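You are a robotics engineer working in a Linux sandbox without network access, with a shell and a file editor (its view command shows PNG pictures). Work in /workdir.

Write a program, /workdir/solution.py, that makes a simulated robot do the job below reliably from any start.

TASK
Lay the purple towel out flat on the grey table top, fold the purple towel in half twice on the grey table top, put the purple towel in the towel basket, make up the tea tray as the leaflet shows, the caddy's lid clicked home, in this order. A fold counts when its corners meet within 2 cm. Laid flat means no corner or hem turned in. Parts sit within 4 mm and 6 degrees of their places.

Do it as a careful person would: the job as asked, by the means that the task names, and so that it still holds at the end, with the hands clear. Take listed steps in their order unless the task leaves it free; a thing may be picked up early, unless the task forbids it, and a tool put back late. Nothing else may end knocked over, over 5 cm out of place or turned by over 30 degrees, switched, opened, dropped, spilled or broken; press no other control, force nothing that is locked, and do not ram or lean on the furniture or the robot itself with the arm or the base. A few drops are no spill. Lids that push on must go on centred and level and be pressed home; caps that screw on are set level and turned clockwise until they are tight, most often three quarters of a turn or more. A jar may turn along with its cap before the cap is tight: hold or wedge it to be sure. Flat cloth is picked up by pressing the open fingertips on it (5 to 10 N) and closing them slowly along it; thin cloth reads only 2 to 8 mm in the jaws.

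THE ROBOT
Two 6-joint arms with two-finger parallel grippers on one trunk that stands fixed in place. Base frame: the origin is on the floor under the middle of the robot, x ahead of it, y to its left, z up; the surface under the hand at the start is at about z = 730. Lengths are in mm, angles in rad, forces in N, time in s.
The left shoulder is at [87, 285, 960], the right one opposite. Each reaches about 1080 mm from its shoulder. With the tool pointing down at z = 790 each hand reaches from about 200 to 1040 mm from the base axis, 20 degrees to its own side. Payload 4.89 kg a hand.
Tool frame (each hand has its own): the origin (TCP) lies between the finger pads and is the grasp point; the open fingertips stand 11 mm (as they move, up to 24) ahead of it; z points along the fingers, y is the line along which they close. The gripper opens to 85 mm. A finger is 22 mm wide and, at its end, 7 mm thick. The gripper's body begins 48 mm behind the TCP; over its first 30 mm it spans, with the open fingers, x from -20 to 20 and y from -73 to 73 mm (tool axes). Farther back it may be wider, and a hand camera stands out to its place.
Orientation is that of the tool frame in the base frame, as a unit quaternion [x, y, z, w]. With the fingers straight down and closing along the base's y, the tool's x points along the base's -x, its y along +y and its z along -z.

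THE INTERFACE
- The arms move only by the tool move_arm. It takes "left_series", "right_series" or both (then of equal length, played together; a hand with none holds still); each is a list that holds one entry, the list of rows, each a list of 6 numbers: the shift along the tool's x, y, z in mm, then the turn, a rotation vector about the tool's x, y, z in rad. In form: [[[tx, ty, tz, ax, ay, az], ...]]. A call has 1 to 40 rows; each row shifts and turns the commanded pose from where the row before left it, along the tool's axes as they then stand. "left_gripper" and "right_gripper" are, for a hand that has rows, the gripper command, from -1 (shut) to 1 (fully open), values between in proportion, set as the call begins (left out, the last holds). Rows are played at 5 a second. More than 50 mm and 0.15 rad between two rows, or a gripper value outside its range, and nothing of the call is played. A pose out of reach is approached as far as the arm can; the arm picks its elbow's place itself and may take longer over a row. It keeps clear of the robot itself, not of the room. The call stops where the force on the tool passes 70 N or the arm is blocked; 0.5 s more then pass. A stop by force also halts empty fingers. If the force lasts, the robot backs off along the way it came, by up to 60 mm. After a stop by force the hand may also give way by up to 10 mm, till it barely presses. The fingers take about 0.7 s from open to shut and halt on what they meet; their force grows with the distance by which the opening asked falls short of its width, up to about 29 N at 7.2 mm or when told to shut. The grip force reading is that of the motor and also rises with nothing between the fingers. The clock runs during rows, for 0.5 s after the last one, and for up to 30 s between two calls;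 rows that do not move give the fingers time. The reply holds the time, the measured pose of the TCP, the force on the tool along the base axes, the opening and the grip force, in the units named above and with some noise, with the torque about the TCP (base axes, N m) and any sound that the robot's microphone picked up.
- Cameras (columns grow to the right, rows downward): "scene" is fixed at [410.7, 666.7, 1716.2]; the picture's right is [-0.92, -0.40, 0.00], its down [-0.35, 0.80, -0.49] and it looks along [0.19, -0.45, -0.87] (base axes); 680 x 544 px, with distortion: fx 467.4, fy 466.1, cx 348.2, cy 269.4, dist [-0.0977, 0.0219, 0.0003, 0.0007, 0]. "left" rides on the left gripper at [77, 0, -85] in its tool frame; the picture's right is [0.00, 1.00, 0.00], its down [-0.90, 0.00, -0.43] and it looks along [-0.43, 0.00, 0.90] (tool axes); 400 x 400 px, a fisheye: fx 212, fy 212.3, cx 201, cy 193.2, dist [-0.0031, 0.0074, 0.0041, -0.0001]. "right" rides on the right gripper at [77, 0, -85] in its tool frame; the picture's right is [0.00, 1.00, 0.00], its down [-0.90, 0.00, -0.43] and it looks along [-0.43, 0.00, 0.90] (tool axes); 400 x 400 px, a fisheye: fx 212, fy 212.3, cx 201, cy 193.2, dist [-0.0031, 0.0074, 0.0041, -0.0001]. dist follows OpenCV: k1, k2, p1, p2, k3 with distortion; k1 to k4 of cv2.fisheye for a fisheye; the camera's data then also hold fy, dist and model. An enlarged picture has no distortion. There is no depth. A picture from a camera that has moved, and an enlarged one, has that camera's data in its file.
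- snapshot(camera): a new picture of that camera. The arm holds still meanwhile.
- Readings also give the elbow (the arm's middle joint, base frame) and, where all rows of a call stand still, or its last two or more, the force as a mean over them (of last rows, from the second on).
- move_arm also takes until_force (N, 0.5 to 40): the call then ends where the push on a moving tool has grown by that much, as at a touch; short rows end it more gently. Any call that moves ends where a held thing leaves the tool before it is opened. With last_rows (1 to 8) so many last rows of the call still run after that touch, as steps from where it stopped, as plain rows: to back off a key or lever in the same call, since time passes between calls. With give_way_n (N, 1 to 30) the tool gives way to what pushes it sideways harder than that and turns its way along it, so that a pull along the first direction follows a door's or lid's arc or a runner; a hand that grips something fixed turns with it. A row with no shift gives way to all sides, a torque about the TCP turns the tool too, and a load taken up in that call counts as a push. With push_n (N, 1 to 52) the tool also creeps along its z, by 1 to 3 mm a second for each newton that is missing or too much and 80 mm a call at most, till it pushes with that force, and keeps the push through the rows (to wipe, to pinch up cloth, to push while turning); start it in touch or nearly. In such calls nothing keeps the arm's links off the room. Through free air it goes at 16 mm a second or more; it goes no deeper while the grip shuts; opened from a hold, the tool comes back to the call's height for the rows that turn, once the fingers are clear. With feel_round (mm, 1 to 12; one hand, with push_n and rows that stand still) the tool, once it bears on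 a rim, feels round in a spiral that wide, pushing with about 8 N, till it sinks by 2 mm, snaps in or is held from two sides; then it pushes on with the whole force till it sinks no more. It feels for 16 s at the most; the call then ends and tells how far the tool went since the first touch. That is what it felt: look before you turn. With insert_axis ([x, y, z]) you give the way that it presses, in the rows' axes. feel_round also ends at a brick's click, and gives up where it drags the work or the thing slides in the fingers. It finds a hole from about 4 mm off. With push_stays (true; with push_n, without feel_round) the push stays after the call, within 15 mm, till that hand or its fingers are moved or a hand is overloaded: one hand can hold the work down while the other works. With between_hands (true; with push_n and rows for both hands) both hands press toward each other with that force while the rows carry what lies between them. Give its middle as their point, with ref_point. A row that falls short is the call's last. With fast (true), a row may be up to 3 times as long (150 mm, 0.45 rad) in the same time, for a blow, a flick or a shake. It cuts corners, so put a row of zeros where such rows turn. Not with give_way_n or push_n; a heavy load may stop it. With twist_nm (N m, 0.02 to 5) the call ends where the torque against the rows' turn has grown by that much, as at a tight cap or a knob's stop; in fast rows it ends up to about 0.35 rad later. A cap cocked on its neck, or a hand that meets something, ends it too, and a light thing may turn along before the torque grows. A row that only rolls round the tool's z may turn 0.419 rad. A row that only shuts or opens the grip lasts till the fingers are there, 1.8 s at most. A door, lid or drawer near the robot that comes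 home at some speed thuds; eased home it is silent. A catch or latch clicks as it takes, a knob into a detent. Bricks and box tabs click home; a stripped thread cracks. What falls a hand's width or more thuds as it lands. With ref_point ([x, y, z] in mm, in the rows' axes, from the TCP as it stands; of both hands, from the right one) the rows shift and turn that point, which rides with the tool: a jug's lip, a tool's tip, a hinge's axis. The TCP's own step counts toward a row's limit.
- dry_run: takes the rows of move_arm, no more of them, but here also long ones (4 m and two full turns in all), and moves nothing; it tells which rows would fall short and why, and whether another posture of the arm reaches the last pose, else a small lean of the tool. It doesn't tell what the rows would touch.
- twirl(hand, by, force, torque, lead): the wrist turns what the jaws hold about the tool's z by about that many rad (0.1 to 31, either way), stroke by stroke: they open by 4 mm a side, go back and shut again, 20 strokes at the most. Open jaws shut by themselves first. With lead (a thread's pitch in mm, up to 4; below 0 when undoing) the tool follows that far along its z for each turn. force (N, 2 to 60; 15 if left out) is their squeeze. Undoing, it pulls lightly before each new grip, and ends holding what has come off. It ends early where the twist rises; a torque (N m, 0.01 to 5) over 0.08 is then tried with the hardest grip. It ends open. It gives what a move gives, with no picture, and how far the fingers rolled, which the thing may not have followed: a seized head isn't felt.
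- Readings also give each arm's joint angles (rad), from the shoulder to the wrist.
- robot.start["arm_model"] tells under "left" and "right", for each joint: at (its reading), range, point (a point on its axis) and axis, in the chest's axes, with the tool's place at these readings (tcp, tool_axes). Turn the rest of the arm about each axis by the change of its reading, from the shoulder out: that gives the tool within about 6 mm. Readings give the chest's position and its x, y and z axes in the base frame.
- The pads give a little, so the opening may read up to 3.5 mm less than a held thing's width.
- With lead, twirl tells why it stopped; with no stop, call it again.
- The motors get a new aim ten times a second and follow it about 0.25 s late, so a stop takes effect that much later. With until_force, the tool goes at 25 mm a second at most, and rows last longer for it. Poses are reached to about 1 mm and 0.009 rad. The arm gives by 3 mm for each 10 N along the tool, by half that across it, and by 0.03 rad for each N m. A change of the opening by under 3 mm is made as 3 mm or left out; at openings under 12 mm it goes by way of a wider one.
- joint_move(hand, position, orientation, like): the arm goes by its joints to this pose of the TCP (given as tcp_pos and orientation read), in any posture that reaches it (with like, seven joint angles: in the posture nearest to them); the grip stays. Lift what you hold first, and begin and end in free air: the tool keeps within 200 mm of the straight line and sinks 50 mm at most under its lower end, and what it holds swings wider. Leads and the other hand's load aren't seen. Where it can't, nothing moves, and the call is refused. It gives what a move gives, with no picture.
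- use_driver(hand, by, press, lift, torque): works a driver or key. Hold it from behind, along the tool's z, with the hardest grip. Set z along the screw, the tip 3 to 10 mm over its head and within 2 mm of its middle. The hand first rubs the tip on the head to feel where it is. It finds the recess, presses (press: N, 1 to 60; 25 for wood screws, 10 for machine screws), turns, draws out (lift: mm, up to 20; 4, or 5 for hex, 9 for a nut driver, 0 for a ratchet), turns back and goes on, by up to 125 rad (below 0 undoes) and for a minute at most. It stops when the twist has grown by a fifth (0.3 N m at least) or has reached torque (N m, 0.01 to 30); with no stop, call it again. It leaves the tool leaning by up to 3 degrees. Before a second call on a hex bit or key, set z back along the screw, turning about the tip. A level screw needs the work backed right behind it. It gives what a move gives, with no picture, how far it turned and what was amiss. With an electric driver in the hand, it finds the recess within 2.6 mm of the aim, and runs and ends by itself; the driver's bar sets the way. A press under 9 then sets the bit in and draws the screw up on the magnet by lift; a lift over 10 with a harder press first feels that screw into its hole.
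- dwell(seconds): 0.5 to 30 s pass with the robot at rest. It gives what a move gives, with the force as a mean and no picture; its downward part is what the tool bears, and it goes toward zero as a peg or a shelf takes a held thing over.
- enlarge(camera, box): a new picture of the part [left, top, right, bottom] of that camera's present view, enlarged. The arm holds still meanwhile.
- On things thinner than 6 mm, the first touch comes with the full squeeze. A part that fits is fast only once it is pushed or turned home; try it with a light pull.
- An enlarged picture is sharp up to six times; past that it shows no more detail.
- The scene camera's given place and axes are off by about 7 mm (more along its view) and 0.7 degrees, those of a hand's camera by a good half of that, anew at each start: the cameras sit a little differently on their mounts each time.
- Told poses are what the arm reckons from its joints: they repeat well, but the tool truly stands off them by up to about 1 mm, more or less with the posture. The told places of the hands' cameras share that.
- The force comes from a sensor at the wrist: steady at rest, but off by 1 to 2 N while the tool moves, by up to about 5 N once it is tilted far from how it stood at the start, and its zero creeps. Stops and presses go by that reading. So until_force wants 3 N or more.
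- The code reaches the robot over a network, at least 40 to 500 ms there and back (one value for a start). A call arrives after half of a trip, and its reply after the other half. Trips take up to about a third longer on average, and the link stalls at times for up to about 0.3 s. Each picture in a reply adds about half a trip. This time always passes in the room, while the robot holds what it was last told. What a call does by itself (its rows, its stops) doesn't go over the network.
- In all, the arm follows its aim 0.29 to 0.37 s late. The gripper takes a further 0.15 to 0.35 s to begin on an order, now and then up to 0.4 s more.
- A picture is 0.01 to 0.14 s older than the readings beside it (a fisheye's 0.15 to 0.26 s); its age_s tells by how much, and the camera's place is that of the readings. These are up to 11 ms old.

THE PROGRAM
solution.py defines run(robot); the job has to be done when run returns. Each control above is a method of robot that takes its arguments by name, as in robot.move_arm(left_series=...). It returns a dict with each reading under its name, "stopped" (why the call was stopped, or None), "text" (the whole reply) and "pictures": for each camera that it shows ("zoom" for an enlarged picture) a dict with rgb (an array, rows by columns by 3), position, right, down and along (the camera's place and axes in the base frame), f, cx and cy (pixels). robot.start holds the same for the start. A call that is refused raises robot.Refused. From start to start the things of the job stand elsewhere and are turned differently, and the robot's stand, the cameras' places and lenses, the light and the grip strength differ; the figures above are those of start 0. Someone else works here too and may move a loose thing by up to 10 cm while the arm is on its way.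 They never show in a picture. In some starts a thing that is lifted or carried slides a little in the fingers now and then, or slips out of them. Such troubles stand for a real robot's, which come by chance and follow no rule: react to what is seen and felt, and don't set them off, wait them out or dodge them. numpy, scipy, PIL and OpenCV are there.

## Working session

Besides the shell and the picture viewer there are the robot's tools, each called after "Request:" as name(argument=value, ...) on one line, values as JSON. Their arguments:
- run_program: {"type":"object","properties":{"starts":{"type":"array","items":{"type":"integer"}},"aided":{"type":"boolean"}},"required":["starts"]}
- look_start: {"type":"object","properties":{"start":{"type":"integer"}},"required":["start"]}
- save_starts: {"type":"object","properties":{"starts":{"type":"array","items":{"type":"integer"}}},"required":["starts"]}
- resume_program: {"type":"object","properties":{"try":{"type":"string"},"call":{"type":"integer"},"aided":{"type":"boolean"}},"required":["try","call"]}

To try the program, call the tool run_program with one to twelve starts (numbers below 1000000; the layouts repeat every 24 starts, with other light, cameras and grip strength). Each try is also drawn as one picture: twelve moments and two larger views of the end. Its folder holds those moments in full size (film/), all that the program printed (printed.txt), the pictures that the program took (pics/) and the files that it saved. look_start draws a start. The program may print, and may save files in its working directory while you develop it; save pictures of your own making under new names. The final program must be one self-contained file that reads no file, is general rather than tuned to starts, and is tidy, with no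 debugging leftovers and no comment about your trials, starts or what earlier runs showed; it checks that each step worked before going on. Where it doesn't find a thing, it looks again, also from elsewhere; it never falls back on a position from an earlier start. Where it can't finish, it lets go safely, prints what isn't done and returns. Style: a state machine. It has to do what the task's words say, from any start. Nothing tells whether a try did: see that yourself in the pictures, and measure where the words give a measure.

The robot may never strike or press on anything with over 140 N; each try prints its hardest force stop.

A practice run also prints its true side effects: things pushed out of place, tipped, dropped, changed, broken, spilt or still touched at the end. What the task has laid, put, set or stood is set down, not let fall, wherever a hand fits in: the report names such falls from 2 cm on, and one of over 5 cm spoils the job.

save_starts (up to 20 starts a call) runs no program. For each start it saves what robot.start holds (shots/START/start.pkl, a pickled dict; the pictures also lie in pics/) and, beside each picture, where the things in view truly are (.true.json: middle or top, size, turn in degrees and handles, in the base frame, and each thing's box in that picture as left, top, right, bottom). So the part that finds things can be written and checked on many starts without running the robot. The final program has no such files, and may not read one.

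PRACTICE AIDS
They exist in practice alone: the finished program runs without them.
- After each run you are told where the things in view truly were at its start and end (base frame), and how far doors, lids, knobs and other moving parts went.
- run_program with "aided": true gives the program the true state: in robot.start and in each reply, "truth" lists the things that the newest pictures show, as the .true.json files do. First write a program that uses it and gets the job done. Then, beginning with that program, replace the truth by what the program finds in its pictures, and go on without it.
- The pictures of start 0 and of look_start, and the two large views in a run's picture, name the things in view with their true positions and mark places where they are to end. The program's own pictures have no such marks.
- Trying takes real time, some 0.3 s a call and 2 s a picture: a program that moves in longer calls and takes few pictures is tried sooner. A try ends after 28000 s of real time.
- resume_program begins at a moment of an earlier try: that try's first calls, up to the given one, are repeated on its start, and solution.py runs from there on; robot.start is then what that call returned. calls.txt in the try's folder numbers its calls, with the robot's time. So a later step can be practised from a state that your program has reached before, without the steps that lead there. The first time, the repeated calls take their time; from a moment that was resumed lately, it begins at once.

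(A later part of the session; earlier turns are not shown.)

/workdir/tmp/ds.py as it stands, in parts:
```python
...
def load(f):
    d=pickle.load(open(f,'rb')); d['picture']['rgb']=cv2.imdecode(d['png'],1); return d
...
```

```bash
cd /workdir; cat src/a2_view.py; for s in 48 50 51 52 53 55 56 64; do echo "--- $s"; grep -v "^   #" runs/040_start$s/log.txt | grep -E "TOWEL|TROUBLE|zone" | cut -c1-190; done
```

```text
# ------------------------------------------------------------------ pictures

# Colours as a range of hue and a least saturation, both taken against the table's grey.
COLOURS = {"purple": (-100, -35, 0.15), "red": (-30, 15, 0.14), "clay": (5, 32, 0.18),
           "copper": (32, 60, 0.22), "warm": (10, 110, 0.16), "yellow": (55, 110, 0.16),
           "green": (120, 205, 0.11)}
# Greys as a greatest saturation; steel takes on some colour from what it mirrors.
GREYS = {"plain": 0.17, "steel": 0.3}


class View:
    """A picture with its camera, corrected for how the camera sits on its mount."""

    def __init__(self, picture, mount=np.zeros(6), grey=None):
        self.picture = picture
        self.rgb = np.asarray(picture["rgb"])
        axes = np.array([picture["right"], picture["down"], picture["along"]], float).T
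        self.position = picture["position"] + axes @ mount[:3]
        self.axes = axes @ rotation(np.radians(mount[3:]))
        self.focal = np.array([picture["f"], picture.get("fy", picture["f"])], float)
        self.middle = np.array([picture["cx"], picture["cy"]], float)
        self.fisheye = picture["dist"] if picture.get("model") == "fisheye" else None
        self.tones = np.log(cv2.GaussianBlur(self.rgb.astype(np.float32), (0, 0), 0.8) + 12)
        self.grey = self._commonest_grey() if grey is None else grey
        self.masks = {}

    def _commonest_grey(self):
        tones = self.tones.reshape(-1, 3)
        tones = tones[tones[:, 1] > np.median(tones[:, 1]) - 0.3]
        tints = -np.diff(tones, axis=1)
        tint = np.array([0.05, 0.09])
        for window in (0.22, 0.12, 0.06, 0.04):
            apart = np.linalg.norm(tints - tint, axis=1)
            near = apart <= max(window, apart.min())
            tint = np.median(tints[near], 0)
        return np.median(tones[near, 1]) + np.array([tint[0], 0, -tint[1]])

    def mask(self, colour):
        """Where the picture has one of COLOURS or GREYS, is "dark", or has "no ..." of these."""
        if colour not in self.masks:
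            red, green, blue = np.moveaxis(self.tones - self.grey, -1, 0)
            saturation = np.hypot(red - green, green - blue)
            if colour.startswith("no "):
                found = self.mask(colour[3:]) == 0
            elif colour == "dark":
                found = green < -0.55
            elif colour in GREYS:
                found = saturation < GREYS[colour]
            else:
                first, last, least = COLOURS[colour]
                hue = np.degrees(np.arctan2(green - blue, red - green))
                found = ((hue - first) % 360 < last - first) & (saturation > least)
            self.masks[colour] = found.astype(np.float32)
        return self.masks[colour]

    def project(self, points):
        local = (np.asarray(points, float) - self.position) @ self.axes
        if self.fisheye is None:
            return local[..., :2] / np.maximum(local[..., 2:], 1e-3) * self.focal + self.middle
        off_axis = np.linalg.norm(local[..., :2], axis=-1, keepdims=True) + 1e-9
        angle = np.arctan2(off_axis, local[..., 2:])
        bent = angle * np.polyval([*self.fisheye[::-1], 1], angle ** 2)
        return local[..., :2] / off_axis * bent * self.focal + self.middle

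    def sample(self, image, points):
        """An image's values where points appear in it; zero outside of it."""
        pixels = self.project(points).astype(np.float32).reshape(-1, points.shape[-2], 2)
        image = np.asarray(image, np.float32)
        values = [cv2.remap(image, pixels[first:first + 30000], None, cv2.INTER_LINEAR)
                  for first in range(0, len(pixels), 30000)]
        return np.concatenate(values).reshape(points.shape[:-1] + image.shape[2:])

    def shows(self, points, margin=2):
        pixels = self.project(points)
        return np.all((pixels > margin) & (pixels < self.rgb.shape[0] - 1 - margin), -1)

    def share(self, colour, points):
        """The share of points that have a colour; zero unless half of them are in view."""
        seen = self.shows(points).sum(-1)
        having = self.sample(self.mask(colour), points).sum(-1)
        return np.where(2 * seen >= points.shape[-2], having / np.maximum(seen, 1), 0)

    def edge_strength(self, points, normals, blur, signed=False):
        """How clearly the picture changes (if signed: brightens) along the normals, up to 1."""
        ahead, behind = points + normals * blur, points - normals * blur
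        step = self.sample(self.tones, ahead) - self.sample(self.tones, behind)
        step = step.mean(-1) if signed else np.linalg.norm(step, axis=-1)
        return step / (np.abs(step) + 0.2) * self.shows(ahead) * self.shows(behind)

    def fit(self, shape, place, span, turn_span=0.0, depth_span=4.0):
        """Move a shape's outline onto the picture's edges, coarse to fine. A place is (x, y, z, yaw).

        Gives the place at its first height, how clear the edges are, and how much
        farther along the line of sight the outline's size says that it is.
        """
        outline = shape.outline
        lift = UP * outline[0, :, 2].mean()
        middle, yaw, depth = place[:3] + lift, place[3], 0.0
        sight = np.linalg.norm(middle - self.position)
        pixel = sight / self.focal[0]
        size = np.linalg.norm(outline[0, :, :2], axis=-1).max()
        step = min(span / 4, 1.2 + size / 100)
        while True:
            turn_step, depth_step = np.degrees(step / size), step * sight / size / 2
            grid = np.meshgrid(ticks(span, step), ticks(span, step))
            middles = middle + at_height(np.stack(grid, -1).reshape(-1, 2), 0.0)
            trials = []
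            for turn, deeper in product(yaw + ticks(turn_span, turn_step),
                                        depth + ticks(depth_span, depth_step)):
                points, normals = turned(outline, turn)
                origins = middles + (middles - self.position) * deeper / sight - lift
                scores = self.edge_strength(points + origins[:, None], normals,
                                            max(step * 0.7, pixel), shape.signed).mean(-1)
                trials.append((scores.max(), tuple(middles[scores.argmax()]), turn, deeper))
            score, middle, yaw, depth = max(trials)
            if step < 0.2:
                break
            span, turn_span, depth_span = step, min(turn_step, turn_span), min(depth_step, depth_span)
            step /= 2.5
        points, normals = turned(outline, yaw)
        points = points + middle + (middle - self.position) * depth / sight - lift
        clutter = self.edge_strength(points, turned(normals, 90), pixel, shape.signed).mean()
        return np.array([*(middle - lift), yaw]), score - clutter, depth

    def find(self, shape, centre, radius, count=1):
        """The best places of a shape round a point (x, y, z of its foot), with their scores."""
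        grid = np.meshgrid(*[ticks(radius, shape.spacing)] * 2)
        spots = centre[:3] + at_height(np.stack(grid, -1).reshape(-1, 2), 0.0)
        spots = spots[self.shows(spots + UP * shape.outline[0, :, 2].mean())]
        found = []
        for yaw in np.arange(0, shape.period or 1, shape.turn_step or 1):
            left, merit = spots, np.ones(len(spots))
            for colour, points, least in shape.patches:
                if len(left):
                    share = self.share(colour, turned(points, yaw) + left[:, None])
                    left, merit = left[share >= least], (merit * np.minimum(share / least, 1.25))[share >= least]
            if len(left):
                points, normals = turned(shape.outline, yaw)
                merit *= self.edge_strength(points + left[:, None], normals,
                                            shape.spacing * 0.6, shape.signed).mean(-1)
                found += [(value, *spot, yaw) for value, spot in zip(merit, left)]
        found = np.array(sorted(found, reverse=True)).reshape(-1, 5)[:, 1:]
        results = []
        while len(found) and len(results) < count + 2:
            place, score, _ = self.fit(shape, found[0], shape.spacing * 1.2, shape.turn_step)
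            results.append((place, score))
            found = found[(np.linalg.norm(found[:, :2] - found[0, :2], axis=1) > shape.spacing * 2.5)
                          | (np.abs(wrap(found[:, 3] - found[0, 3])) > 45)]
        best = []
        for place, score in sorted(results, key=lambda result: -result[1]):
            if score > shape.least_score and all(distance(place, other) > 40 for other, _ in best):
                best.append((place, score))
        return best[:count]


def ticks(span, step):
    count = np.ceil(span / step - 1e-6)
    return np.linspace(-span, span, int(2 * count + 1))


def circle(radius, z, centre=(0, 0), count=48):
    """An outline: points and the normals at them."""
    normals = at_height(heading(np.arange(count) * 360 / count), 0.0)
    return np.array([normals * radius + [*centre, z], normals])


def rectangle(half, z, centre=(0, 0), spacing=8.0, corner=3.0):
    sides = []
    for quarter in range(4):
        depth, length = half[quarter % 2], half[1 - quarter % 2] - corner
        along = np.linspace(-length, length, int(2 * length / spacing) + 2)
        sides.append(turned([[(depth, y, z) for y in along], [(1, 0, 0)] * len(along)], 90 * quarter))
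    outline = joined(*sides)
    outline[0, :, :2] += centre
    return outline


def dark_ring(inner, outer, z, centre):
    inside = circle(inner, z, centre, 24)
    return joined(np.array([inside[0], -inside[1]]), circle(outer, z, centre, 24))


def joined(*outlines):
    return np.concatenate(outlines, 1)


def ring(inner, outer, z, count=24):
    """Points spread evenly over a level ring or disc."""
    order = np.arange(count)
    radii = np.sqrt(inner ** 2 + (outer ** 2 - inner ** 2) * (order + 0.5) / count)
    return at_height(heading(order * 137.5) * radii[:, None], z)


def line(start, end, count=8):
    return np.linspace(start, end, count, dtype=float)


@dataclass
class Shape:
    """How a thing looks from above: its edges, and patches of (colour, points, least share)."""

    outline: np.ndarray
    patches: list
    signed: bool = False
    least_score: float = 0.25
    spacing: float = 4.0
    period: float = 0.0
    turn_step: float = 0.0


--- 48
  * zone [631. 189.] 40.0
TOWEL folds 0 BAD spread 276 [[547, 155, 733], [594, 54, 733], [617, -7, 737], [751, 234, 737]] 0.33 791.0
TOWEL folds 0 ok spread 441 [[465, 360, 733], [457, 42, 733], [764, 36, 733], [775, 345, 735]] 0.99 741.0
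TOWEL folds 1 ok spread 327 [[467, 360, 733], [456, 43, 733], [446, 54, 742], [476, 369, 747]] 0.52 748.0
  * TROUBLE fold_second the right hand fell short of its goal
  * zone [631. 189.] 0.0
TOWEL folds 2 ok spread 18 [[465, 355, 733], [466, 352, 763], [462, 370, 740], [474, 365, 737]] 0.27 763.0
TOWEL folds 2 BAD spread 245 [[566, -225, 733], [768, -86, 744], [685, -207, 743], [680, -64, 739]] 0.35 792.0
  * TROUBLE spread the left hand fell short of its goal
  * zone [631. 179.] 0.0
TOWEL folds 0 BAD spread 309 [[496, 295, 737], [776, 203, 733], [544, 294, 734], [521, 29, 733]] 0.51 758.0
TOWEL folds 0 BAD spread 308 [[507, 193, 737], [774, 347, 742], [579, 219, 733], [760, 45, 770]] 0.44 773.0
TOWEL folds 0 BAD spread 313 [[486, 191, 736], [764, 334, 733], [540, 173, 733], [754, 82, 765]] 0.46 766.0
TOWEL folds 0 BAD spread 306 [[497, 198, 737], [767, 341, 733], [552, 163, 733], [764, 67, 755]] 0.48 765.0
TOWEL folds 0 BAD spread 424 [[760, 337, 740], [452, 273, 739], [547, -30, 733], [779, 39, 742]] 0.87 765.0
TOWEL folds 0 BAD spread 426 [[768, 336, 733], [465, 261, 739], [566, -39, 733], [798, 33, 734]] 0.92 759.0
TOWEL folds 0 BAD spread 387 [[502, 340, 740], [734, 325, 747], [730, 31, 738], [490, 25, 743]] 0.8 754.0
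--- 50
  * zone [ 631. -108.] 0.0
TOWEL folds 0 BAD spread 273 [[558, 7, 736], [610, -97, 733], [636, -155, 738], [763, 87, 739]] 0.31 791.0
TOWEL folds 0 ok spread 437 [[460, 65, 733], [456, -253, 733], [757, -255, 740], [768, 48, 740]] 0.96 749.0
TOWEL folds 1 ok spread 324 [[461, 65, 733], [455, -252, 733], [449, -242, 740], [469, 72, 742]] 0.51 746.0
TOWEL folds 2 ok spread 14 [[458, 58, 733], [457, 56, 760], [455, 70, 744], [467, 66, 737]] 0.27 764.0
TOWEL folds 2 BAD spread 172 [[746, -319, 765], [699, -484, 762], [778, -337, 755], [766, -326, 754]] 0.27 775.0
TOWEL folds 0 BAD spread 169 [[594, -163, 733], [750, -97, 778], [663, -50, 733], [624, -41, 737]] 0.25 783.0
TOWEL folds 0 BAD spread 364 [[740, -285, 733], [603, -174, 753], [727, 79, 737], [546, -59, 735]] 0.44 771.0
TOWEL folds 0 BAD spread 390 [[729, -256, 738], [486, -237, 737], [527, 78, 737], [739, 30, 738]] 0.79 760.0
TOWEL folds 0 BAD spread 400 [[754, -268, 752], [511, -269, 736], [508, 48, 736], [724, 35, 752]] 0.84 756.0
TOWEL folds 0 BAD spread 409 [[767, -268, 762], [505, -273, 736], [502, 44, 737], [726, 37, 751]] 0.86 762.0
TOWEL folds 0 BAD spread 412 [[761, -266, 771], [488, -262, 736], [503, 55, 737], [727, 30, 753]] 0.86 771.0
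TOWEL folds 0 ok spread 444 [[804, -268, 736], [490, -260, 736], [502, 58, 736], [812, 45, 733]] 0.99 741.0
TOWEL folds 1 ok spread 328 [[484, -246, 739], [491, -259, 735], [504, 58, 737], [519, 68, 752]] 0.52 752.0
TOWEL folds 2 ok spread 17 [[498, 50, 751], [505, 42, 761], [501, 46, 736], [512, 58, 744]] 0.26 767.0
TOWEL folds 2 BAD spread 165 [[695, -425, 767], [676, -469, 759], [780, -345, 737], [793, -352, 753]] 0.25 780.0
--- 51
  * zone [732.  46.] 0.0
  * TROUBLE make_room the strainer is not properly between the fingers
  * zone [732.  46.] 0.0
TOWEL folds 0 BAD spread 273 [[638, 116, 733], [683, 11, 733], [708, -52, 738], [851, 180, 738]] 0.34 788.0
TOWEL folds 0 ok spread 439 [[572, 220, 733], [566, -96, 733], [868, -99, 745], [885, 205, 736]] 0.98 745.0
TOWEL folds 1 ok spread 322 [[573, 220, 733], [567, -95, 733], [557, -82, 739], [593, 226, 761]] 0.51 761.0
TOWEL folds 2 ok spread 27 [[571, 213, 733], [570, 200, 763], [566, 212, 746], [588, 220, 751]] 0.26 764.0
TOWEL folds 2 BAD spread 34 [[752, -168, 737], [746, -187, 767], [750, -169, 747], [770, -163, 749]] 0.24 774.0
  * TROUBLE spread the right hand fell short of its goal
  * zone [732.  46.] 0.0
TOWEL folds 0 BAD spread 182 [[720, -1, 772], [808, 158, 733], [746, 113, 734], [708, 57, 765]] 0.24 792.0
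TOWEL folds 0 BAD spread 425 [[787, -77, 743], [858, 207, 733], [559, 118, 733], [665, -172, 754]] 0.86 757.0
TOWEL folds 0 BAD spread 390 [[616, -122, 734], [591, 194, 738], [829, 205, 736], [833, -98, 749]] 0.79 749.0
TOWEL folds 0 BAD spread 391 [[606, -101, 735], [615, 216, 737], [845, 208, 752], [827, -94, 751]] 0.84 752.0
TOWEL folds 0 BAD spread 393 [[604, -110, 735], [605, 208, 737], [843, 200, 754], [846, -103, 751]] 0.86 754.0
TOWEL folds 0 BAD spread 402 [[599, -109, 735], [603, 209, 737], [842, 198, 755], [857, -102, 760]] 0.87 760.0
TOWEL folds 0 ok spread 445 [[585, -99, 735], [604, 219, 737], [915, 199, 733], [896, -109, 736]] 0.99 741.0
TOWEL folds 1 ok spread 321 [[587, -96, 735], [611, 220, 737], [619, 223, 761], [574, -82, 738]] 0.51 761.0
  * TROUBLE fold_second the right hand fell short of its goal
  * zone [732.  46.] 0.0
TOWEL folds 2 ok spread 12 [[611, 207, 754], [609, 205, 734], [612, 215, 740], [601, 213, 745]] 0.26 763.0
TOWEL folds 2 BAD spread 133 [[774, -236, 737], [785, -346, 739], [778, -327, 741], [758, -368, 763]] 0.23 796.0
--- 52
  * zone [728.  -9.] 0.0
  * TROUBLE make_room stopped in row 1 (left hand): the held thing left the tool; the commanded pose is now the measured one
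  * zone [728.  -9.] 0.0
  * TROUBLE make_room stopped in row 1 (left hand): the held thing left the tool; the commanded pose is now the measured one
  * zone [728.  -9.] 0.0
  * TROUBLE make_room stopped in row 3 (left hand): the held thing left the tool; the commanded pose is now the measured one
  * zone [728.  -9.] 0.0
TOWEL folds 0 BAD spread 275 [[622, 57, 735], [678, -32, 733], [704, -94, 738], [837, 147, 739]] 0.31 785.0
TOWEL folds 0 ok spread 434 [[582, 158, 763], [560, -149, 733], [865, -151, 733], [871, 153, 734]] 0.93 763.0
TOWEL folds 1 BAD spread 329 [[588, 165, 733], [557, -148, 733], [553, -134, 743], [604, 178, 749]] 0.49 790.0
TOWEL folds 0 BAD spread 330 [[720, 139, 733], [731, -176, 733], [725, -163, 743], [741, 154, 744]] 0.51 755.0
TOWEL folds 0 BAD spread 309 [[703, 105, 733], [840, -162, 754], [830, -158, 767], [727, 126, 744]] 0.37 772.0
TOWEL folds 0 BAD spread 308 [[704, 107, 733], [841, -163, 749], [834, -163, 760], [734, 126, 744]] 0.37 770.0
TOWEL folds 0 BAD spread 308 [[700, 109, 733], [836, -163, 752], [829, -157, 764], [738, 129, 746]] 0.35 768.0
TOWEL folds 0 BAD spread 265 [[716, 48, 733], [823, -172, 741], [819, -160, 733], [744, 81, 745]] 0.29 771.0
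TOWEL folds 0 BAD spread 261 [[718, 42, 733], [850, -160, 733], [834, -151, 738], [746, 79, 745]] 0.29 773.0
TOWEL folds 0 BAD spread 242 [[734, 5, 733], [806, -178, 733], [831, -156, 733], [755, 59, 746]] 0.3 774.0
--- 53
  * zone [678. 171.] 110.0
TOWEL folds 0 BAD spread 273 [[588, 166, 733], [633, 61, 733], [658, -2, 738], [801, 230, 738]] 0.34 788.0
TOWEL folds 0 ok spread 438 [[517, 344, 733], [510, 25, 733], [809, 18, 745], [828, 321, 735]] 0.97 750.0
TOWEL folds 1 ok spread 322 [[519, 344, 733], [509, 26, 733], [499, 36, 742], [524, 348, 746]] 0.51 748.0
  * TROUBLE fold_second the right hand fell short of its goal
  * zone [678. 171.] 0.0
TOWEL folds 2 ok spread 16 [[516, 337, 733], [517, 332, 761], [512, 347, 743], [521, 342, 738]] 0.27 761.0
  * TROUBLE stow the right hand fell short of its goal
  * TROUBLE survey the right hand fell short of its goal
  * zone [678. 171.] 0.0
TOWEL folds 0 BAD spread 19 [[805, 204, 736], [823, 209, 760], [821, 195, 736], [811, 198, 740]] 0.22 775.0
  * TROUBLE spread the right hand fell short of its goal
--- 55
  * zone [726. -35.] 0.0
  * TROUBLE make_room stopped in row 15 (left hand): the held thing left the tool; the commanded pose is now the measured one
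  * zone [ 726. -115.] 0.0
TOWEL folds 0 BAD spread 267 [[630, 29, 735], [676, -78, 733], [692, -132, 733], [847, 85, 738]] 0.35 792.0
TOWEL folds 0 ok spread 443 [[562, 42, 733], [563, -275, 733], [876, -271, 733], [873, 39, 735]] 0.99 741.0
  * TROUBLE fold_first the left hand fell short of its goal
  * zone [ 726. -115.] 0.0
TOWEL folds 0 ok spread 443 [[562, 42, 733], [563, -275, 733], [876, -271, 733], [873, 39, 735]] 0.99 741.0
  * TROUBLE fold_first the left hand fell short of its goal
  * zone [ 726. -115.] 0.0
TOWEL folds 0 ok spread 443 [[562, 42, 733], [563, -275, 733], [876, -271, 733], [873, 39, 735]] 0.99 741.0
  * TROUBLE fold_first the left hand fell short of its goal
--- 56
  * zone [731. -48.] 0.0
TOWEL folds 0 BAD spread 273 [[638, 66, 733], [683, -39, 733], [708, -102, 738], [851, 130, 738]] 0.34 788.0
  * TROUBLE spread stopped in row 3 (left hand): the held thing left the tool; the commanded pose is now the measured one
  * zone [731. -53.] 0.0
TOWEL folds 0 BAD spread 286 [[638, 66, 733], [681, -40, 733], [702, -118, 742], [859, 121, 734]] 0.36 788.0
TOWEL folds 0 ok spread 438 [[582, 139, 733], [555, -177, 733], [852, -200, 746], [894, 100, 736]] 0.97 752.0
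TOWEL folds 1 ok spread 321 [[579, 139, 733], [554, -176, 733], [550, -167, 739], [585, 143, 744]] 0.52 746.0
TOWEL folds 2 ok spread 22 [[582, 138, 733], [575, 124, 760], [571, 141, 744], [588, 142, 738]] 0.27 761.0
TOWEL folds 2 BAD spread 51 [[758, -279, 737], [752, -324, 758], [756, -277, 745], [768, -276, 742]] 0.25 781.0
  * TROUBLE spread the right hand fell short of its goal
  * zone [731. -48.] 0.0
TOWEL folds 0 BAD spread 325 [[548, 31, 734], [800, -65, 732], [818, -150, 737], [551, 10, 737]] 0.36 773.0
  * TROUBLE spread the towel is not between the fingers
  * zone [731. -48.] 0.0
TOWEL folds 0 BAD spread 318 [[547, 28, 733], [794, -61, 733], [810, -150, 737], [547, 8, 735]] 0.36 771.0
TOWEL folds 0 BAD spread 302 [[870, 105, 733], [622, -39, 733], [849, -191, 770], [609, -7, 752]] 0.37 770.0
TOWEL folds 0 BAD spread 309 [[874, 104, 733], [610, -34, 733], [852, -204, 747], [632, 8, 768]] 0.42 768.0
TOWEL folds 0 BAD spread 305 [[876, 106, 733], [612, -46, 733], [869, -182, 766], [632, -13, 768]] 0.42 770.0
TOWEL folds 0 BAD spread 308 [[879, 110, 733], [605, -31, 733], [845, -126, 753], [666, 24, 758]] 0.43 768.0
--- 64
  * zone [729.  53.] 0.0
TOWEL folds 0 BAD spread 273 [[638, 116, 733], [683, 11, 733], [708, -52, 738], [851, 180, 738]] 0.34 788.0
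TOWEL folds 0 ok spread 432 [[563, 218, 733], [566, -99, 733], [857, -94, 758], [875, 203, 735]] 0.96 758.0
TOWEL folds 1 ok spread 324 [[565, 219, 733], [566, -98, 733], [559, -88, 737], [575, 226, 749]] 0.51 750.0
TOWEL folds 2 ok spread 20 [[563, 214, 733], [565, 202, 762], [561, 221, 750], [572, 221, 738]] 0.27 762.0
TOWEL folds 2 BAD spread 27 [[908, -213, 739], [906, -206, 773], [921, -221, 754], [918, -230, 748]] 0.24 780.0
TOWEL folds 0 BAD spread 139 [[667, 7, 733], [721, 135, 756], [731, 92, 733], [680, 90, 737]] 0.26 785.0
TOWEL folds 0 BAD spread 332 [[728, 74, 733], [522, 107, 733], [628, -66, 733], [854, 89, 743]] 0.34 773.0
  * TROUBLE spread the left hand fell short of its goal
  * zone [729.  53.] 0.0
TOWEL folds 0 BAD spread 386 [[564, 29, 733], [483, 122, 667], [601, -2, 733], [866, 78, 743]] 0.37 766.0
  * TROUBLE spread the left hand fell short of its goal
  * zone [729.  53.] 0.0
TOWEL folds 0 BAD spread 377 [[555, 62, 733], [488, 115, 654], [583, 46, 733], [862, 71, 738]] 0.33 762.0
  * TROUBLE spread the left hand fell short of its goal
  * zone [729.  53.] 0.0
TOWEL folds 0 BAD spread 364 [[575, 90, 733], [515, 64, 670], [617, 99, 733], [879, 68, 734]] 0.35 763.0
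TOWEL folds 0 BAD spread 205 [[729, 165, 738], [772, 81, 748], [597, 142, 745], [573, 33, 733]] 0.45 767.0
TOWEL folds 0 BAD spread 360 [[590, -125, 738], [706, 134, 733], [820, 152, 759], [785, 36, 744]] 0.61 777.0
```

```bash
cd /workdir; for s in 48 53 55 51; do echo "--- $s"; grep -B7 -m1 "TROUBLE.*fell short" runs/040_start$s/log.txt | cut -c1-420; done; echo; grep -B5 "TROUBLE stow" runs/040_start53/log.txt | cut -c1-420; grep -A8 "TROUBLE stow" runs/040_start53/log.txt | cut -c1-420
```

```text
--- 48
   #187 439.7 l [598.8, 313.3, 779.1, -4.2, -0.0, 0.2] F[-0.1, 0.2, 0.3] w6.7 g11.6 j-7   
   #187 439.7 r [480.1, 324.8, 775.3, -4.0, 24.9, -0.2] F[0.1, 1.1, 1.2] w7.7 g7.6 j59   
   #188 441.9 l [598.7, 313.0, 779.1, -4.2, -0.0, 0.2] F[-0.1, -0.2, -0.4] w29.5 g0.1 j-7   
   #188 441.9 r [480.1, 324.4, 775.2, -3.9, 24.8, -0.1] F[-0.2, 1.1, 1.0] w29.5 g0.1 j59   
   #189 443.7 l [598.2, 313.0, 859.3, -4.2, 0.1, 0.2] F[0.3, 0.2, -1.1] w29.5 g0.0 j-7   
   #189 443.7 r [480.1, 324.3, 855.1, -3.9, 24.8, -0.1] F[-0.4, 0.7, 0.5] w29.5 g0.0 j59   
   #190 445.1 r [479.0, 319.6, 886.0, -3.9, 24.8, -0.1] F[1.1, 1.3, 0.2] w29.5 g0.0 j59   
  * TROUBLE fold_second the right hand fell short of its goal
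--- 53
   #182 419.6 l [648.4, 293.3, 778.5, -3.4, -0.0, 0.1] F[-0.2, 0.0, 1.2] w7.6 g11.2 j-4   
   #182 419.6 r [533.1, 303.5, 775.7, -3.5, 24.9, -0.3] F[1.1, -0.1, -0.2] w7.2 g12.1 j55   
   #183 421.7 l [648.4, 293.1, 778.6, -3.4, -0.0, 0.1] F[-0.4, 0.1, 1.2] w29.6 g0.0 j-4   
   #183 421.7 r [533.2, 303.4, 775.9, -3.5, 24.9, -0.2] F[0.8, 0.0, -0.5] w30.0 g0.1 j55   
   #184 423.4 l [648.5, 293.4, 858.5, -3.4, 0.1, 0.1] F[-0.6, -0.4, 0.1] w29.6 g0.0 j-4   
   #184 423.4 r [533.3, 302.5, 855.8, -3.5, 24.9, -0.2] F[0.9, -0.2, -1.6] w30.0 g0.0 j54   
   #185 424.8 r [532.7, 300.4, 884.4, -3.5, 24.9, -0.2] F[0.9, -0.3, -1.6] w30.0 g0.0 j54   
  * TROUBLE fold_second the right hand fell short of its goal
--- 55
   #185 428.0 r [795.0, -115.7, 1069.0, 0.0, -5.0, 0.2] F[0.2, -0.1, -0.6] w85.1 g0.0 j12   
   #186 enlarge {'camera': 'right', 'box': [95, 12, 305, 222]}
  * tidy? 0 [[561.0, 43.0], [561.0, -277.0], [878.0, -276.0], [876.0, 40.0]] [320.2 316.5 315.  315. ] [-1.6 -3.4 -5.4 -4.2] 1.0 0.16
TOWEL folds 0 ok spread 443 [[562, 42, 733], [563, -275, 733], [876, -271, 733], [873, 39, 735]] 0.99 741.0
=== fold_first call 186 real 756
   #187 433.9 l [859.6, 27.8, 888.8, -88.6, 0.2, -4.5] F[0.2, -0.6, -0.2] w40.3 g0.1 j-72   
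   #187 433.9 r [865.5, -255.9, 885.7, 90.1, -0.2, 4.8] F[1.0, -0.2, -0.8] w40.0 g0.0 j-88   
  * TROUBLE fold_first the left hand fell short of its goal
--- 51
   #236 549.2 r [735.8, -301.8, 770.3, -54.5, 0.0, 0.4] F[0.6, 0.8, 7.1] w9.2 g34.1 j53 {'push_n': 7}  
   #237 550.6 r [735.3, -302.0, 807.2, -54.5, 0.0, 0.2] F[0.5, 0.4, 0.6] w8.9 g34.0 j53   
   #238 554.7 r [694.8, -301.9, 1229.8, -0.3, -0.2, -0.1] F[0.3, 0.0, -0.6] w8.1 g31.7 j-1   
   #239 559.3 r [499.3, 45.9, 949.8, 0.2, 0.2, 0.2] F[-0.1, 0.4, 0.3] w8.1 g32.6 j34   
   #240 563.7 r [843.2, 47.1, 777.1, 0.2, 0.0, 0.5] F[-8.8, -0.7, 31.3] w8.1 g32.3 j22   
   #241 567.2 r [845.0, 45.8, 784.8, 0.1, -0.1, 0.5] F[0.7, -0.5, 3.5] w30.0 g0.2 j22   
   #242 568.8 r [844.4, 46.3, 838.9, 0.1, -0.1, -0.2] F[0.6, 0.3, 0.3] w30.0 g0.0 j22   
  * TROUBLE spread the right hand fell short of its goal

   #219 511.9 r [532.2, 332.4, 756.7, 42.4, -0.1, -13.2] F[-1.6, 0.1, 8.1] w56.4 g1.3 j11 {'push_n': 8}  
   #220 513.7 r [535.6, 329.3, 759.5, 42.6, 0.3, -19.4] F[-2.6, 3.5, 8.4] w35.6 g2.1 j12 {'push_n': 8}  
   #221 515.4 r [541.1, 323.1, 759.5, 42.5, 0.1, -20.4] F[-0.6, 1.7, 6.9] w20.0 g2.5 j12 {'push_n': 8}  
   #222 518.0 r [546.3, 317.6, 761.0, 42.3, 0.4, -20.7] F[1.0, -0.1, 9.2] w10.0 g33.7 j12 {'push_n': 8}  
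   #223 521.9 r [565.5, 294.9, 1001.4, 42.3, -0.2, 0.2] F[0.3, -1.5, -0.8] w9.2 g31.9 j3   
  * TROUBLE stow the right hand fell short of its goal
  * TROUBLE stow the right hand fell short of its goal
=== recover call 223 real 1081
   #224 525.0 r [446.9, 171.2, 949.8, 0.2, 0.0, 0.1] F[0.7, -1.2, -0.1] w9.2 g31.3 j46   
   #225 529.4 r [772.0, 170.0, 779.6, 0.1, -0.1, 0.3] F[-1.6, -0.1, 4.8] w9.2 g31.1 j31   
   #226 531.8 r [772.0, 169.5, 780.0, 0.3, -0.3, 0.5] F[0.5, -1.3, 1.3] w21.2 g0.2 j31   
   #227 533.6 r [769.8, 169.4, 819.0, -0.1, 0.5, 0.2] F[0.5, -0.9, -1.0] w21.2 g0.5 j32   
=== survey call 227 real 1158
   #228 534.7 r [769.5, 168.3, 840.7, -0.1, 0.7, 0.7] F[0.7, -1.2, -0.4] w21.2 g0.8 j31   
  * TROUBLE survey the right hand fell short of its goal
```

```bash
cd /workdir; ls runs/040_start53 | head -40; head -c 1500 runs/040_start53/calls.txt; python3 - <<'E'
import pickle
s=pickle.load(open('shots/0/start.pkl','rb'))
import json
for h in ('left','right'):
    print(h, json.dumps(s['arm_model'][h],default=lambda a:a.tolist()))
print(s['text'][:1500])
E
```

```text
calls.txt
film
film.png
log.txt
pics
printed.txt
solution.py
state139.pkl
state155.pkl
state167.pkl
state185.pkl
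state187.pkl
state209.pkl
state213.pkl
state223.pkl
state227.pkl
state228.pkl
state230.pkl
state252.pkl
state256.pkl
state265.pkl
state48.pkl
towel1.pkl
towel2.pkl
towel3.pkl
towel4.pkl
towel5.pkl
towel6.pkl
towel7.pkl
towel8.pkl
1 3.1 s move_arm
2 3.4 s enlarge
3 6.3 s move_arm
4 6.6 s enlarge
5 10.4 s move_arm
6 10.8 s enlarge
7 13.1 s move_arm
8 13.4 s enlarge
9 16.2 s move_arm
10 16.6 s enlarge
11 19.8 s move_arm
12 20.1 s enlarge
13 23.1 s move_arm
14 23.4 s enlarge
15 27.3 s move_arm
16 30.4 s move_arm
17 30.9 s enlarge
18 33.8 s move_arm
19 34.1 s enlarge
20 38.6 s move_arm
21 43.1 s move_arm
22 43.4 s enlarge
23 46.2 s move_arm
24 46.5 s enlarge
25 49.6 s move_arm
26 49.9 s enlarge
27 53.0 s move_arm
28 53.3 s enlarge
29 61.3 s move_arm
30 61.6 s enlarge
31 66.2 s move_arm
32 66.5 s enlarge
33 70.2 s move_arm
34 70.5 s enlarge
35 78.6 s move_arm
36 78.9 s enlarge
37 81.8 s move_arm
38 82.1 s enlarge
39 90.6 s move_arm
40 90.9 s enlarge
41 95.5 s move_arm
42 95.9 s enlarge
43 99.7 s move_arm
44 100.0 s enlarge
45 108.4 s move_arm
46 108.8 s enlarge
47 111.9 s move_arm
48 112.1 s enlarge
49 133.1 s move_arm
50 133.4 s enlarge
51 137.6 s move_arm
52 137.9 s enlarge
53 139.8 s move_arm
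54 140.1 s enlarge
55 143.4 s move_arm
56 144.7 s move_arm
57 146.1 s move_arm
58 148.6 s move_arm
59 150.2 s move_arm
60 151.5 s move_arm
61 153.6 s move_arm
62 154.0 s enlarge
63 155.5 s move_arm
64 157.1 s move_arm
65 158.4 s move_arm
66 161.3 s move_arm
67 163.4 s move_arm
68 164.8 s move_arm
69 166.1 s move_arm
70 169.9 s move_arm
71 170.2 s enlarge
72 172.2 s move_arm
73 172.5 s enlarge
74 175.8 s move_arm
75 178.3 s move_arm
76 179.9 s move_arm
77 181.3 s move_arm
78 185.1 s move_arm
79 185.4 s enlarge
80 186left {"at": [-0.19844, -0.08587, 0.0, 2.06909, 1.98165, 1.57097, -0.19932], "range": [[-2.96706, 2.96706], [-1.65806, 1.95477], [0.0, 0.0], [0.03491, 2.86234], [-1.15192, 4.76475], [-2.96706, 2.96706], [-3.05433, 3.05433]], "point": [[60.0, 420.0, 0.0], [87.2, 284.7, 0.0], [87.2, 284.7, 0.0], [25.6, 406.0, 423.4], [377.7, 476.7, 266.3], [402.8, 352.2, 266.3], [500.7, 371.9, 166.2]], "axis": [[0.0, 0.0, -1.0], [-0.1971, 0.9804, 0.0], [0.0, 0.0, 0.0], [-0.1971, 0.9804, 0.0], [0.1971, -0.9804, 0.0], [0.9804, 0.1971, -0.0016], [0.0016, 0.0002, 1.0]], "slides": [false, false, false, false, false, false, false], "tcp": [500.4, 371.9, 24.1], "tool_axes": [[-1.0, 0.0009, 0.0016], [0.0009, 1.0, -0.0002], [-0.0016, -0.0002, -1.0]]}
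right {"at": [0.35273, 0.27, 0.0, 1.70414, 1.97397, 1.5708, 0.35343], "range": [[-2.96706, 2.96706], [-1.65806, 1.95477], [0.0, 0.0], [0.03491, 2.86234], [-1.15192, 4.76475], [-2.96706, 2.96706], [-3.05433, 3.05433]], "point": [[60.0, -420.0, 0.0], [12.3, -290.5, 0.0], [12.3, -290.5, 0.0], [164.0, -374.3, 409.6], [502.3, -249.7, 255.8], [458.4, -130.5, 255.8], [552.3, -96.0, 155.7]], "axis": [[0.0, 0.0, 1.0], [-0.3455, 0.9384, 0.0], [0.0, 0.0, 0.0], [-0.3455, 0.9384, 0.0], [0.3455, -0.9384, 0.0], [-0.9384, -0.3455, 0.0002], [-0.0002, 0.0, -1.0]], "slides": [false, false, false, false, false, false, false], "tcp": [552.2, -96.0, 13.7], "tool_axes": [[-1.0, 0.0006, 0.0002], [0.0006, 1.0, 0.0], [-0.0002, 0.0, -1.0]]}
clock: 0.0
left_tcp_pos: [500.6, 371.9, 984.0]
left_orientation: [0.001, 1.0, 0.0, -0.001]
left_contact_force: [0.0, 0.0, 0.0]
left_moment: [0.0, 0.0, 0.0]
left_grip_width: 85.2
left_grip_force: 0.1
left_joint angles: [-0.199, -0.086, 0.0, 2.068, 1.981, 1.571, -0.199]
left_elbow: [26.1, 405.9, 1383.1]
right_tcp_pos: [552.2, -96.1, 973.9]
right_orientation: [0.0, 1.0, 0.0, 0.0]
right_contact_force: [0.0, 0.0, 0.0]
right_moment: [0.0, 0.0, 0.0]
right_grip_width: 85.2
right_grip_force: 0.1
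right_joint angles: [0.353, 0.271, 0.0, 1.703, 1.974, 1.571, 0.353]
right_elbow: [163.9, -374.1, 1370.0]
chest position: [0.0, 0.2, 960.1]
chest axes: [[1.0, -0.0002, 0.0], [0.0002, 1.0, 0.0], [0.0, 0.0, 1.0]]
```

```bash
cd /workdir; for s in 52 55 56; do echo "--- $s"; grep -B7 "TROUBLE.*left the tool" runs/040_start$s/log.txt | cut -c1-230; done; grep -h "park" runs/040_start5[25]/log.txt | cut -c1-200
```

```text
--- 52
   #58 150.8 l [748.4, 156.4, 784.5, -44.7, 0.3, -0.0] F[0.5, 0.4, 0.1] w77.3 g0.0 j-34 {'until_force': 6}  
   #59 152.1 l [748.0, 156.5, 785.6, -45.2, -0.5, -0.2] F[-0.9, 0.7, 0.3] w77.3 g0.1 j-35   
   #60 153.3 l [749.2, 156.8, 784.6, -45.2, 0.2, 0.1] F[-0.4, 0.2, 0.2] w77.3 g0.0 j-35   
   #61 155.7 l [749.2, 156.8, 784.8, -45.2, 0.2, 0.1] F[-0.4, 0.3, 0.5] w53.3 g26.7 j-35   
   #62 157.1 l [748.1, 156.7, 809.4, -44.7, 0.3, -0.0] F[-0.6, 0.7, -2.1] w53.3 g27.1 j-34   
   #63 158.3 l [748.8, 156.8, 865.6, -45.2, -0.3, 0.2] F[-0.2, 0.3, -0.1] w51.6 g1.8 j-35   
   #64 159.0 l [753.7, 163.4, 864.7, -43.6, -0.3, 0.2] F[-0.4, 0.4, -0.1] w0.0 g8.7 j-34  stopped in row 1 (left hand): the held thing left the tool; the commanded pose is now the  
  * TROUBLE make_room stopped in row 1 (left hand): the held thing left the tool; the commanded pose is now the measured one
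--
   #113 297.0 l [946.3, 118.9, 840.7, -15.1, 15.0, 0.0] F[0.1, 0.2, -0.9] w77.3 g0.0 j-5   
   #114 enlarge {'camera': 'left', 'box': [124, 101, 278, 255]}
   #115 300.3 l [959.5, 114.8, 786.8, -15.1, 15.0, 0.0] F[0.2, 0.5, 0.0] w77.3 g0.0 j-5 {'until_force': 6}  
   #116 301.5 l [959.6, 115.0, 787.0, -15.1, 15.0, 0.0] F[0.3, 0.4, 0.0] w77.3 g0.2 j-5   
   #117 303.9 l [960.1, 115.2, 787.5, -14.8, 15.1, 0.1] F[-0.3, 0.2, -0.3] w55.2 g26.9 j-4   
   #118 305.4 l [960.1, 115.2, 811.7, -14.8, 15.0, -0.0] F[0.9, 0.2, -1.2] w55.7 g0.1 j-4   
   #119 306.1 l [960.0, 115.3, 818.7, -14.8, 15.1, 0.1] F[0.7, 0.8, -0.8] w2.4 g1.2 j-4  stopped in row 1 (left hand): the held thing left the tool; the commanded pose is now the  
  * TROUBLE make_room stopped in row 1 (left hand): the held thing left the tool; the commanded pose is now the measured one
--
   #168 444.9 l [944.8, 116.2, 839.3, -15.0, 15.2, -0.1] F[0.6, 0.2, -0.7] w77.3 g0.0 j-4   
   #169 enlarge {'camera': 'left', 'box': [124, 102, 278, 256]}
   #170 448.3 l [958.4, 112.2, 787.8, -15.4, 14.9, 0.2] F[0.7, 0.3, -0.8] w77.3 g0.0 j-5 {'until_force': 6}  
   #171 449.5 l [959.2, 114.0, 786.9, -14.8, 14.9, 0.3] F[1.2, -0.5, -0.6] w77.3 g0.0 j-4   
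   #172 450.7 l [958.5, 112.7, 787.0, -14.8, 15.1, -0.2] F[0.9, 0.3, -0.8] w77.3 g0.0 j-4   
   #173 453.1 l [958.5, 112.8, 787.4, -14.8, 15.0, -0.4] F[1.0, 0.2, -0.7] w55.2 g26.4 j-4   
   #174 455.2 l [958.8, 112.6, 812.0, -15.3, 14.9, 0.2] F[0.2, -0.9, -0.1] w0.0 g0.0 j-5  stopped in row 3 (left hand): the held thing left the tool; the commanded pose is now the  
  * TROUBLE make_room stopped in row 3 (left hand): the held thing left the tool; the commanded pose is now the measured one
--- 55
   #118 264.0 l [838.0, -213.1, 764.4, 0.1, 34.9, -0.0] F[-1.1, -1.5, -2.5] w55.6 g0.0 j31 {'until_force': 6}  
   #119 265.3 l [838.8, -214.2, 764.0, 0.1, 35.0, -0.0] F[-1.2, -1.8, -1.9] w55.6 g0.0 j31   
   #120 266.6 l [838.3, -214.4, 764.3, 0.4, 35.0, 0.5] F[-0.7, -1.6, -1.9] w55.6 g0.1 j31   
   #121 269.0 l [838.4, -214.3, 764.7, 0.4, 34.9, 0.4] F[-1.3, -1.6, -2.4] w20.0 g33.9 j31   
   #122 270.5 l [838.1, -213.7, 789.7, -0.0, 35.0, -0.2] F[-0.8, -1.9, -2.5] w20.0 g33.7 j31   
   #123 271.8 l [838.3, -213.9, 843.9, 0.4, 35.0, 0.4] F[-0.8, -1.6, -3.0] w20.0 g33.8 j31   
   #124 275.4 l [696.8, 227.1, 843.8, 0.1, 35.0, -0.0] F[-1.1, -2.3, -2.5] w0.0 g26.7 j6  stopped in row 15 (left hand): the held thing left the tool; the commanded pose is now the 
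  * TROUBLE make_room stopped in row 15 (left hand): the held thing left the tool; the commanded pose is now the measured one
--- 56
   #121 259.4 r [724.8, -78.7, 759.3, -22.3, 0.4, -0.0] F[1.1, 1.8, 7.6] w24.5 g1.6 j39 {'push_n': 7}  
   #122 261.3 l [837.9, 107.7, 756.8, -31.5, 0.3, -0.0] F[0.1, -0.9, 6.9] w11.9 g3.9 j-19 {'push_n': 7}  
   #122 261.3 r [724.8, -79.4, 759.8, -22.3, 0.2, 0.2] F[0.7, 0.9, 7.8] w12.9 g3.1 j39 {'push_n': 7}  
   #123 267.4 l [837.8, 108.0, 757.4, -31.5, -0.1, 0.2] F[-1.0, 1.0, 7.6] w3.8 g4.3 j-19 {'push_n': 7}  
   #123 267.4 r [724.8, -79.5, 760.1, -22.1, 0.1, 0.1] F[0.1, 0.6, 6.8] w7.3 g23.6 j39 {'push_n': 7}  
   #124 268.6 l [837.9, 108.8, 793.1, -31.5, -0.1, 0.2] F[0.2, 0.8, -0.3] w0.0 g24.2 j-19  stopped in row 3 (left hand): the held thing left the tool; the commanded pose is now the  
   #124 268.6 r [724.5, -79.4, 796.6, -22.1, 0.1, 0.1] F[0.3, -0.1, 0.7] w6.6 g22.4 j39  stopped in row 3 (left hand): the held thing left the tool; the commanded pose is now the  
  * TROUBLE spread stopped in row 3 (left hand): the held thing left the tool; the commanded pose is now the measured one
  * park cup [748.  158.1 730.    0. ] left [748.  158.1 784.9 315.    0.    0. ] [836. 366. 730.  50.]
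  * park cup [956.2 115.2 730.    0. ] left [957.3 114.9 787.1 345.   15.    0. ] [836. 386. 730.  20.]
  * park cup [956.6 113.8 730.    0. ] left [957.7 113.6 787.1 345.   15.    0. ] [836. 366. 730.  20.]
  * park cup [957.7 113.9 730.    0. ] left [958.8 113.6 787.1 345.   15.    0. ] [836. 366. 730.  20.]
  * park sweet [ 929.5 -116.6  730.  -109. ] left [ 926.6 -106.4  763.4  -74.    45.     0. ] [ 776.  566.  730. -109.]
  * park caddy [ 620.1 -168.6  730.     0. ] right [ 620.1 -168.6  778.4   15.     0.     0. ] [ 596. -254.  730.  350.]
  * park inner lid [ 702.7 -169.5  730.     0. ] left [ 702.7 -169.5  762.7  330.     0.     0. ] [676. 566. 730.  50.]
  * park cup [803.5 101.6 730.    0. ] left [803.5 101.6 784.9 285.    0.    0. ] [834. 350. 730.  80.]
  * park teapot lid [922.3  -6.7 730.    0. ] left [922.2  -6.6 774.7 345.   15.    0. ] [834. 470. 730.  30.]
  * park cup [ 958.6 -103.6  730.     0. ] left [952.2 -99.9 787.1 330.   45.    0. ] [734. 510. 730.  50.]
  * park sweet [ 844.9 -213.5  730.     0. ] left [ 837.5 -213.5  764.6    0.    35.     0. ] [614. 510. 730.   0.]
  * park inner lid [ 718.5 -273.3  730.     0. ] left [ 718.4 -273.2  764.7  315.    15.     0. ] [614. 510. 730.  70.]
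```

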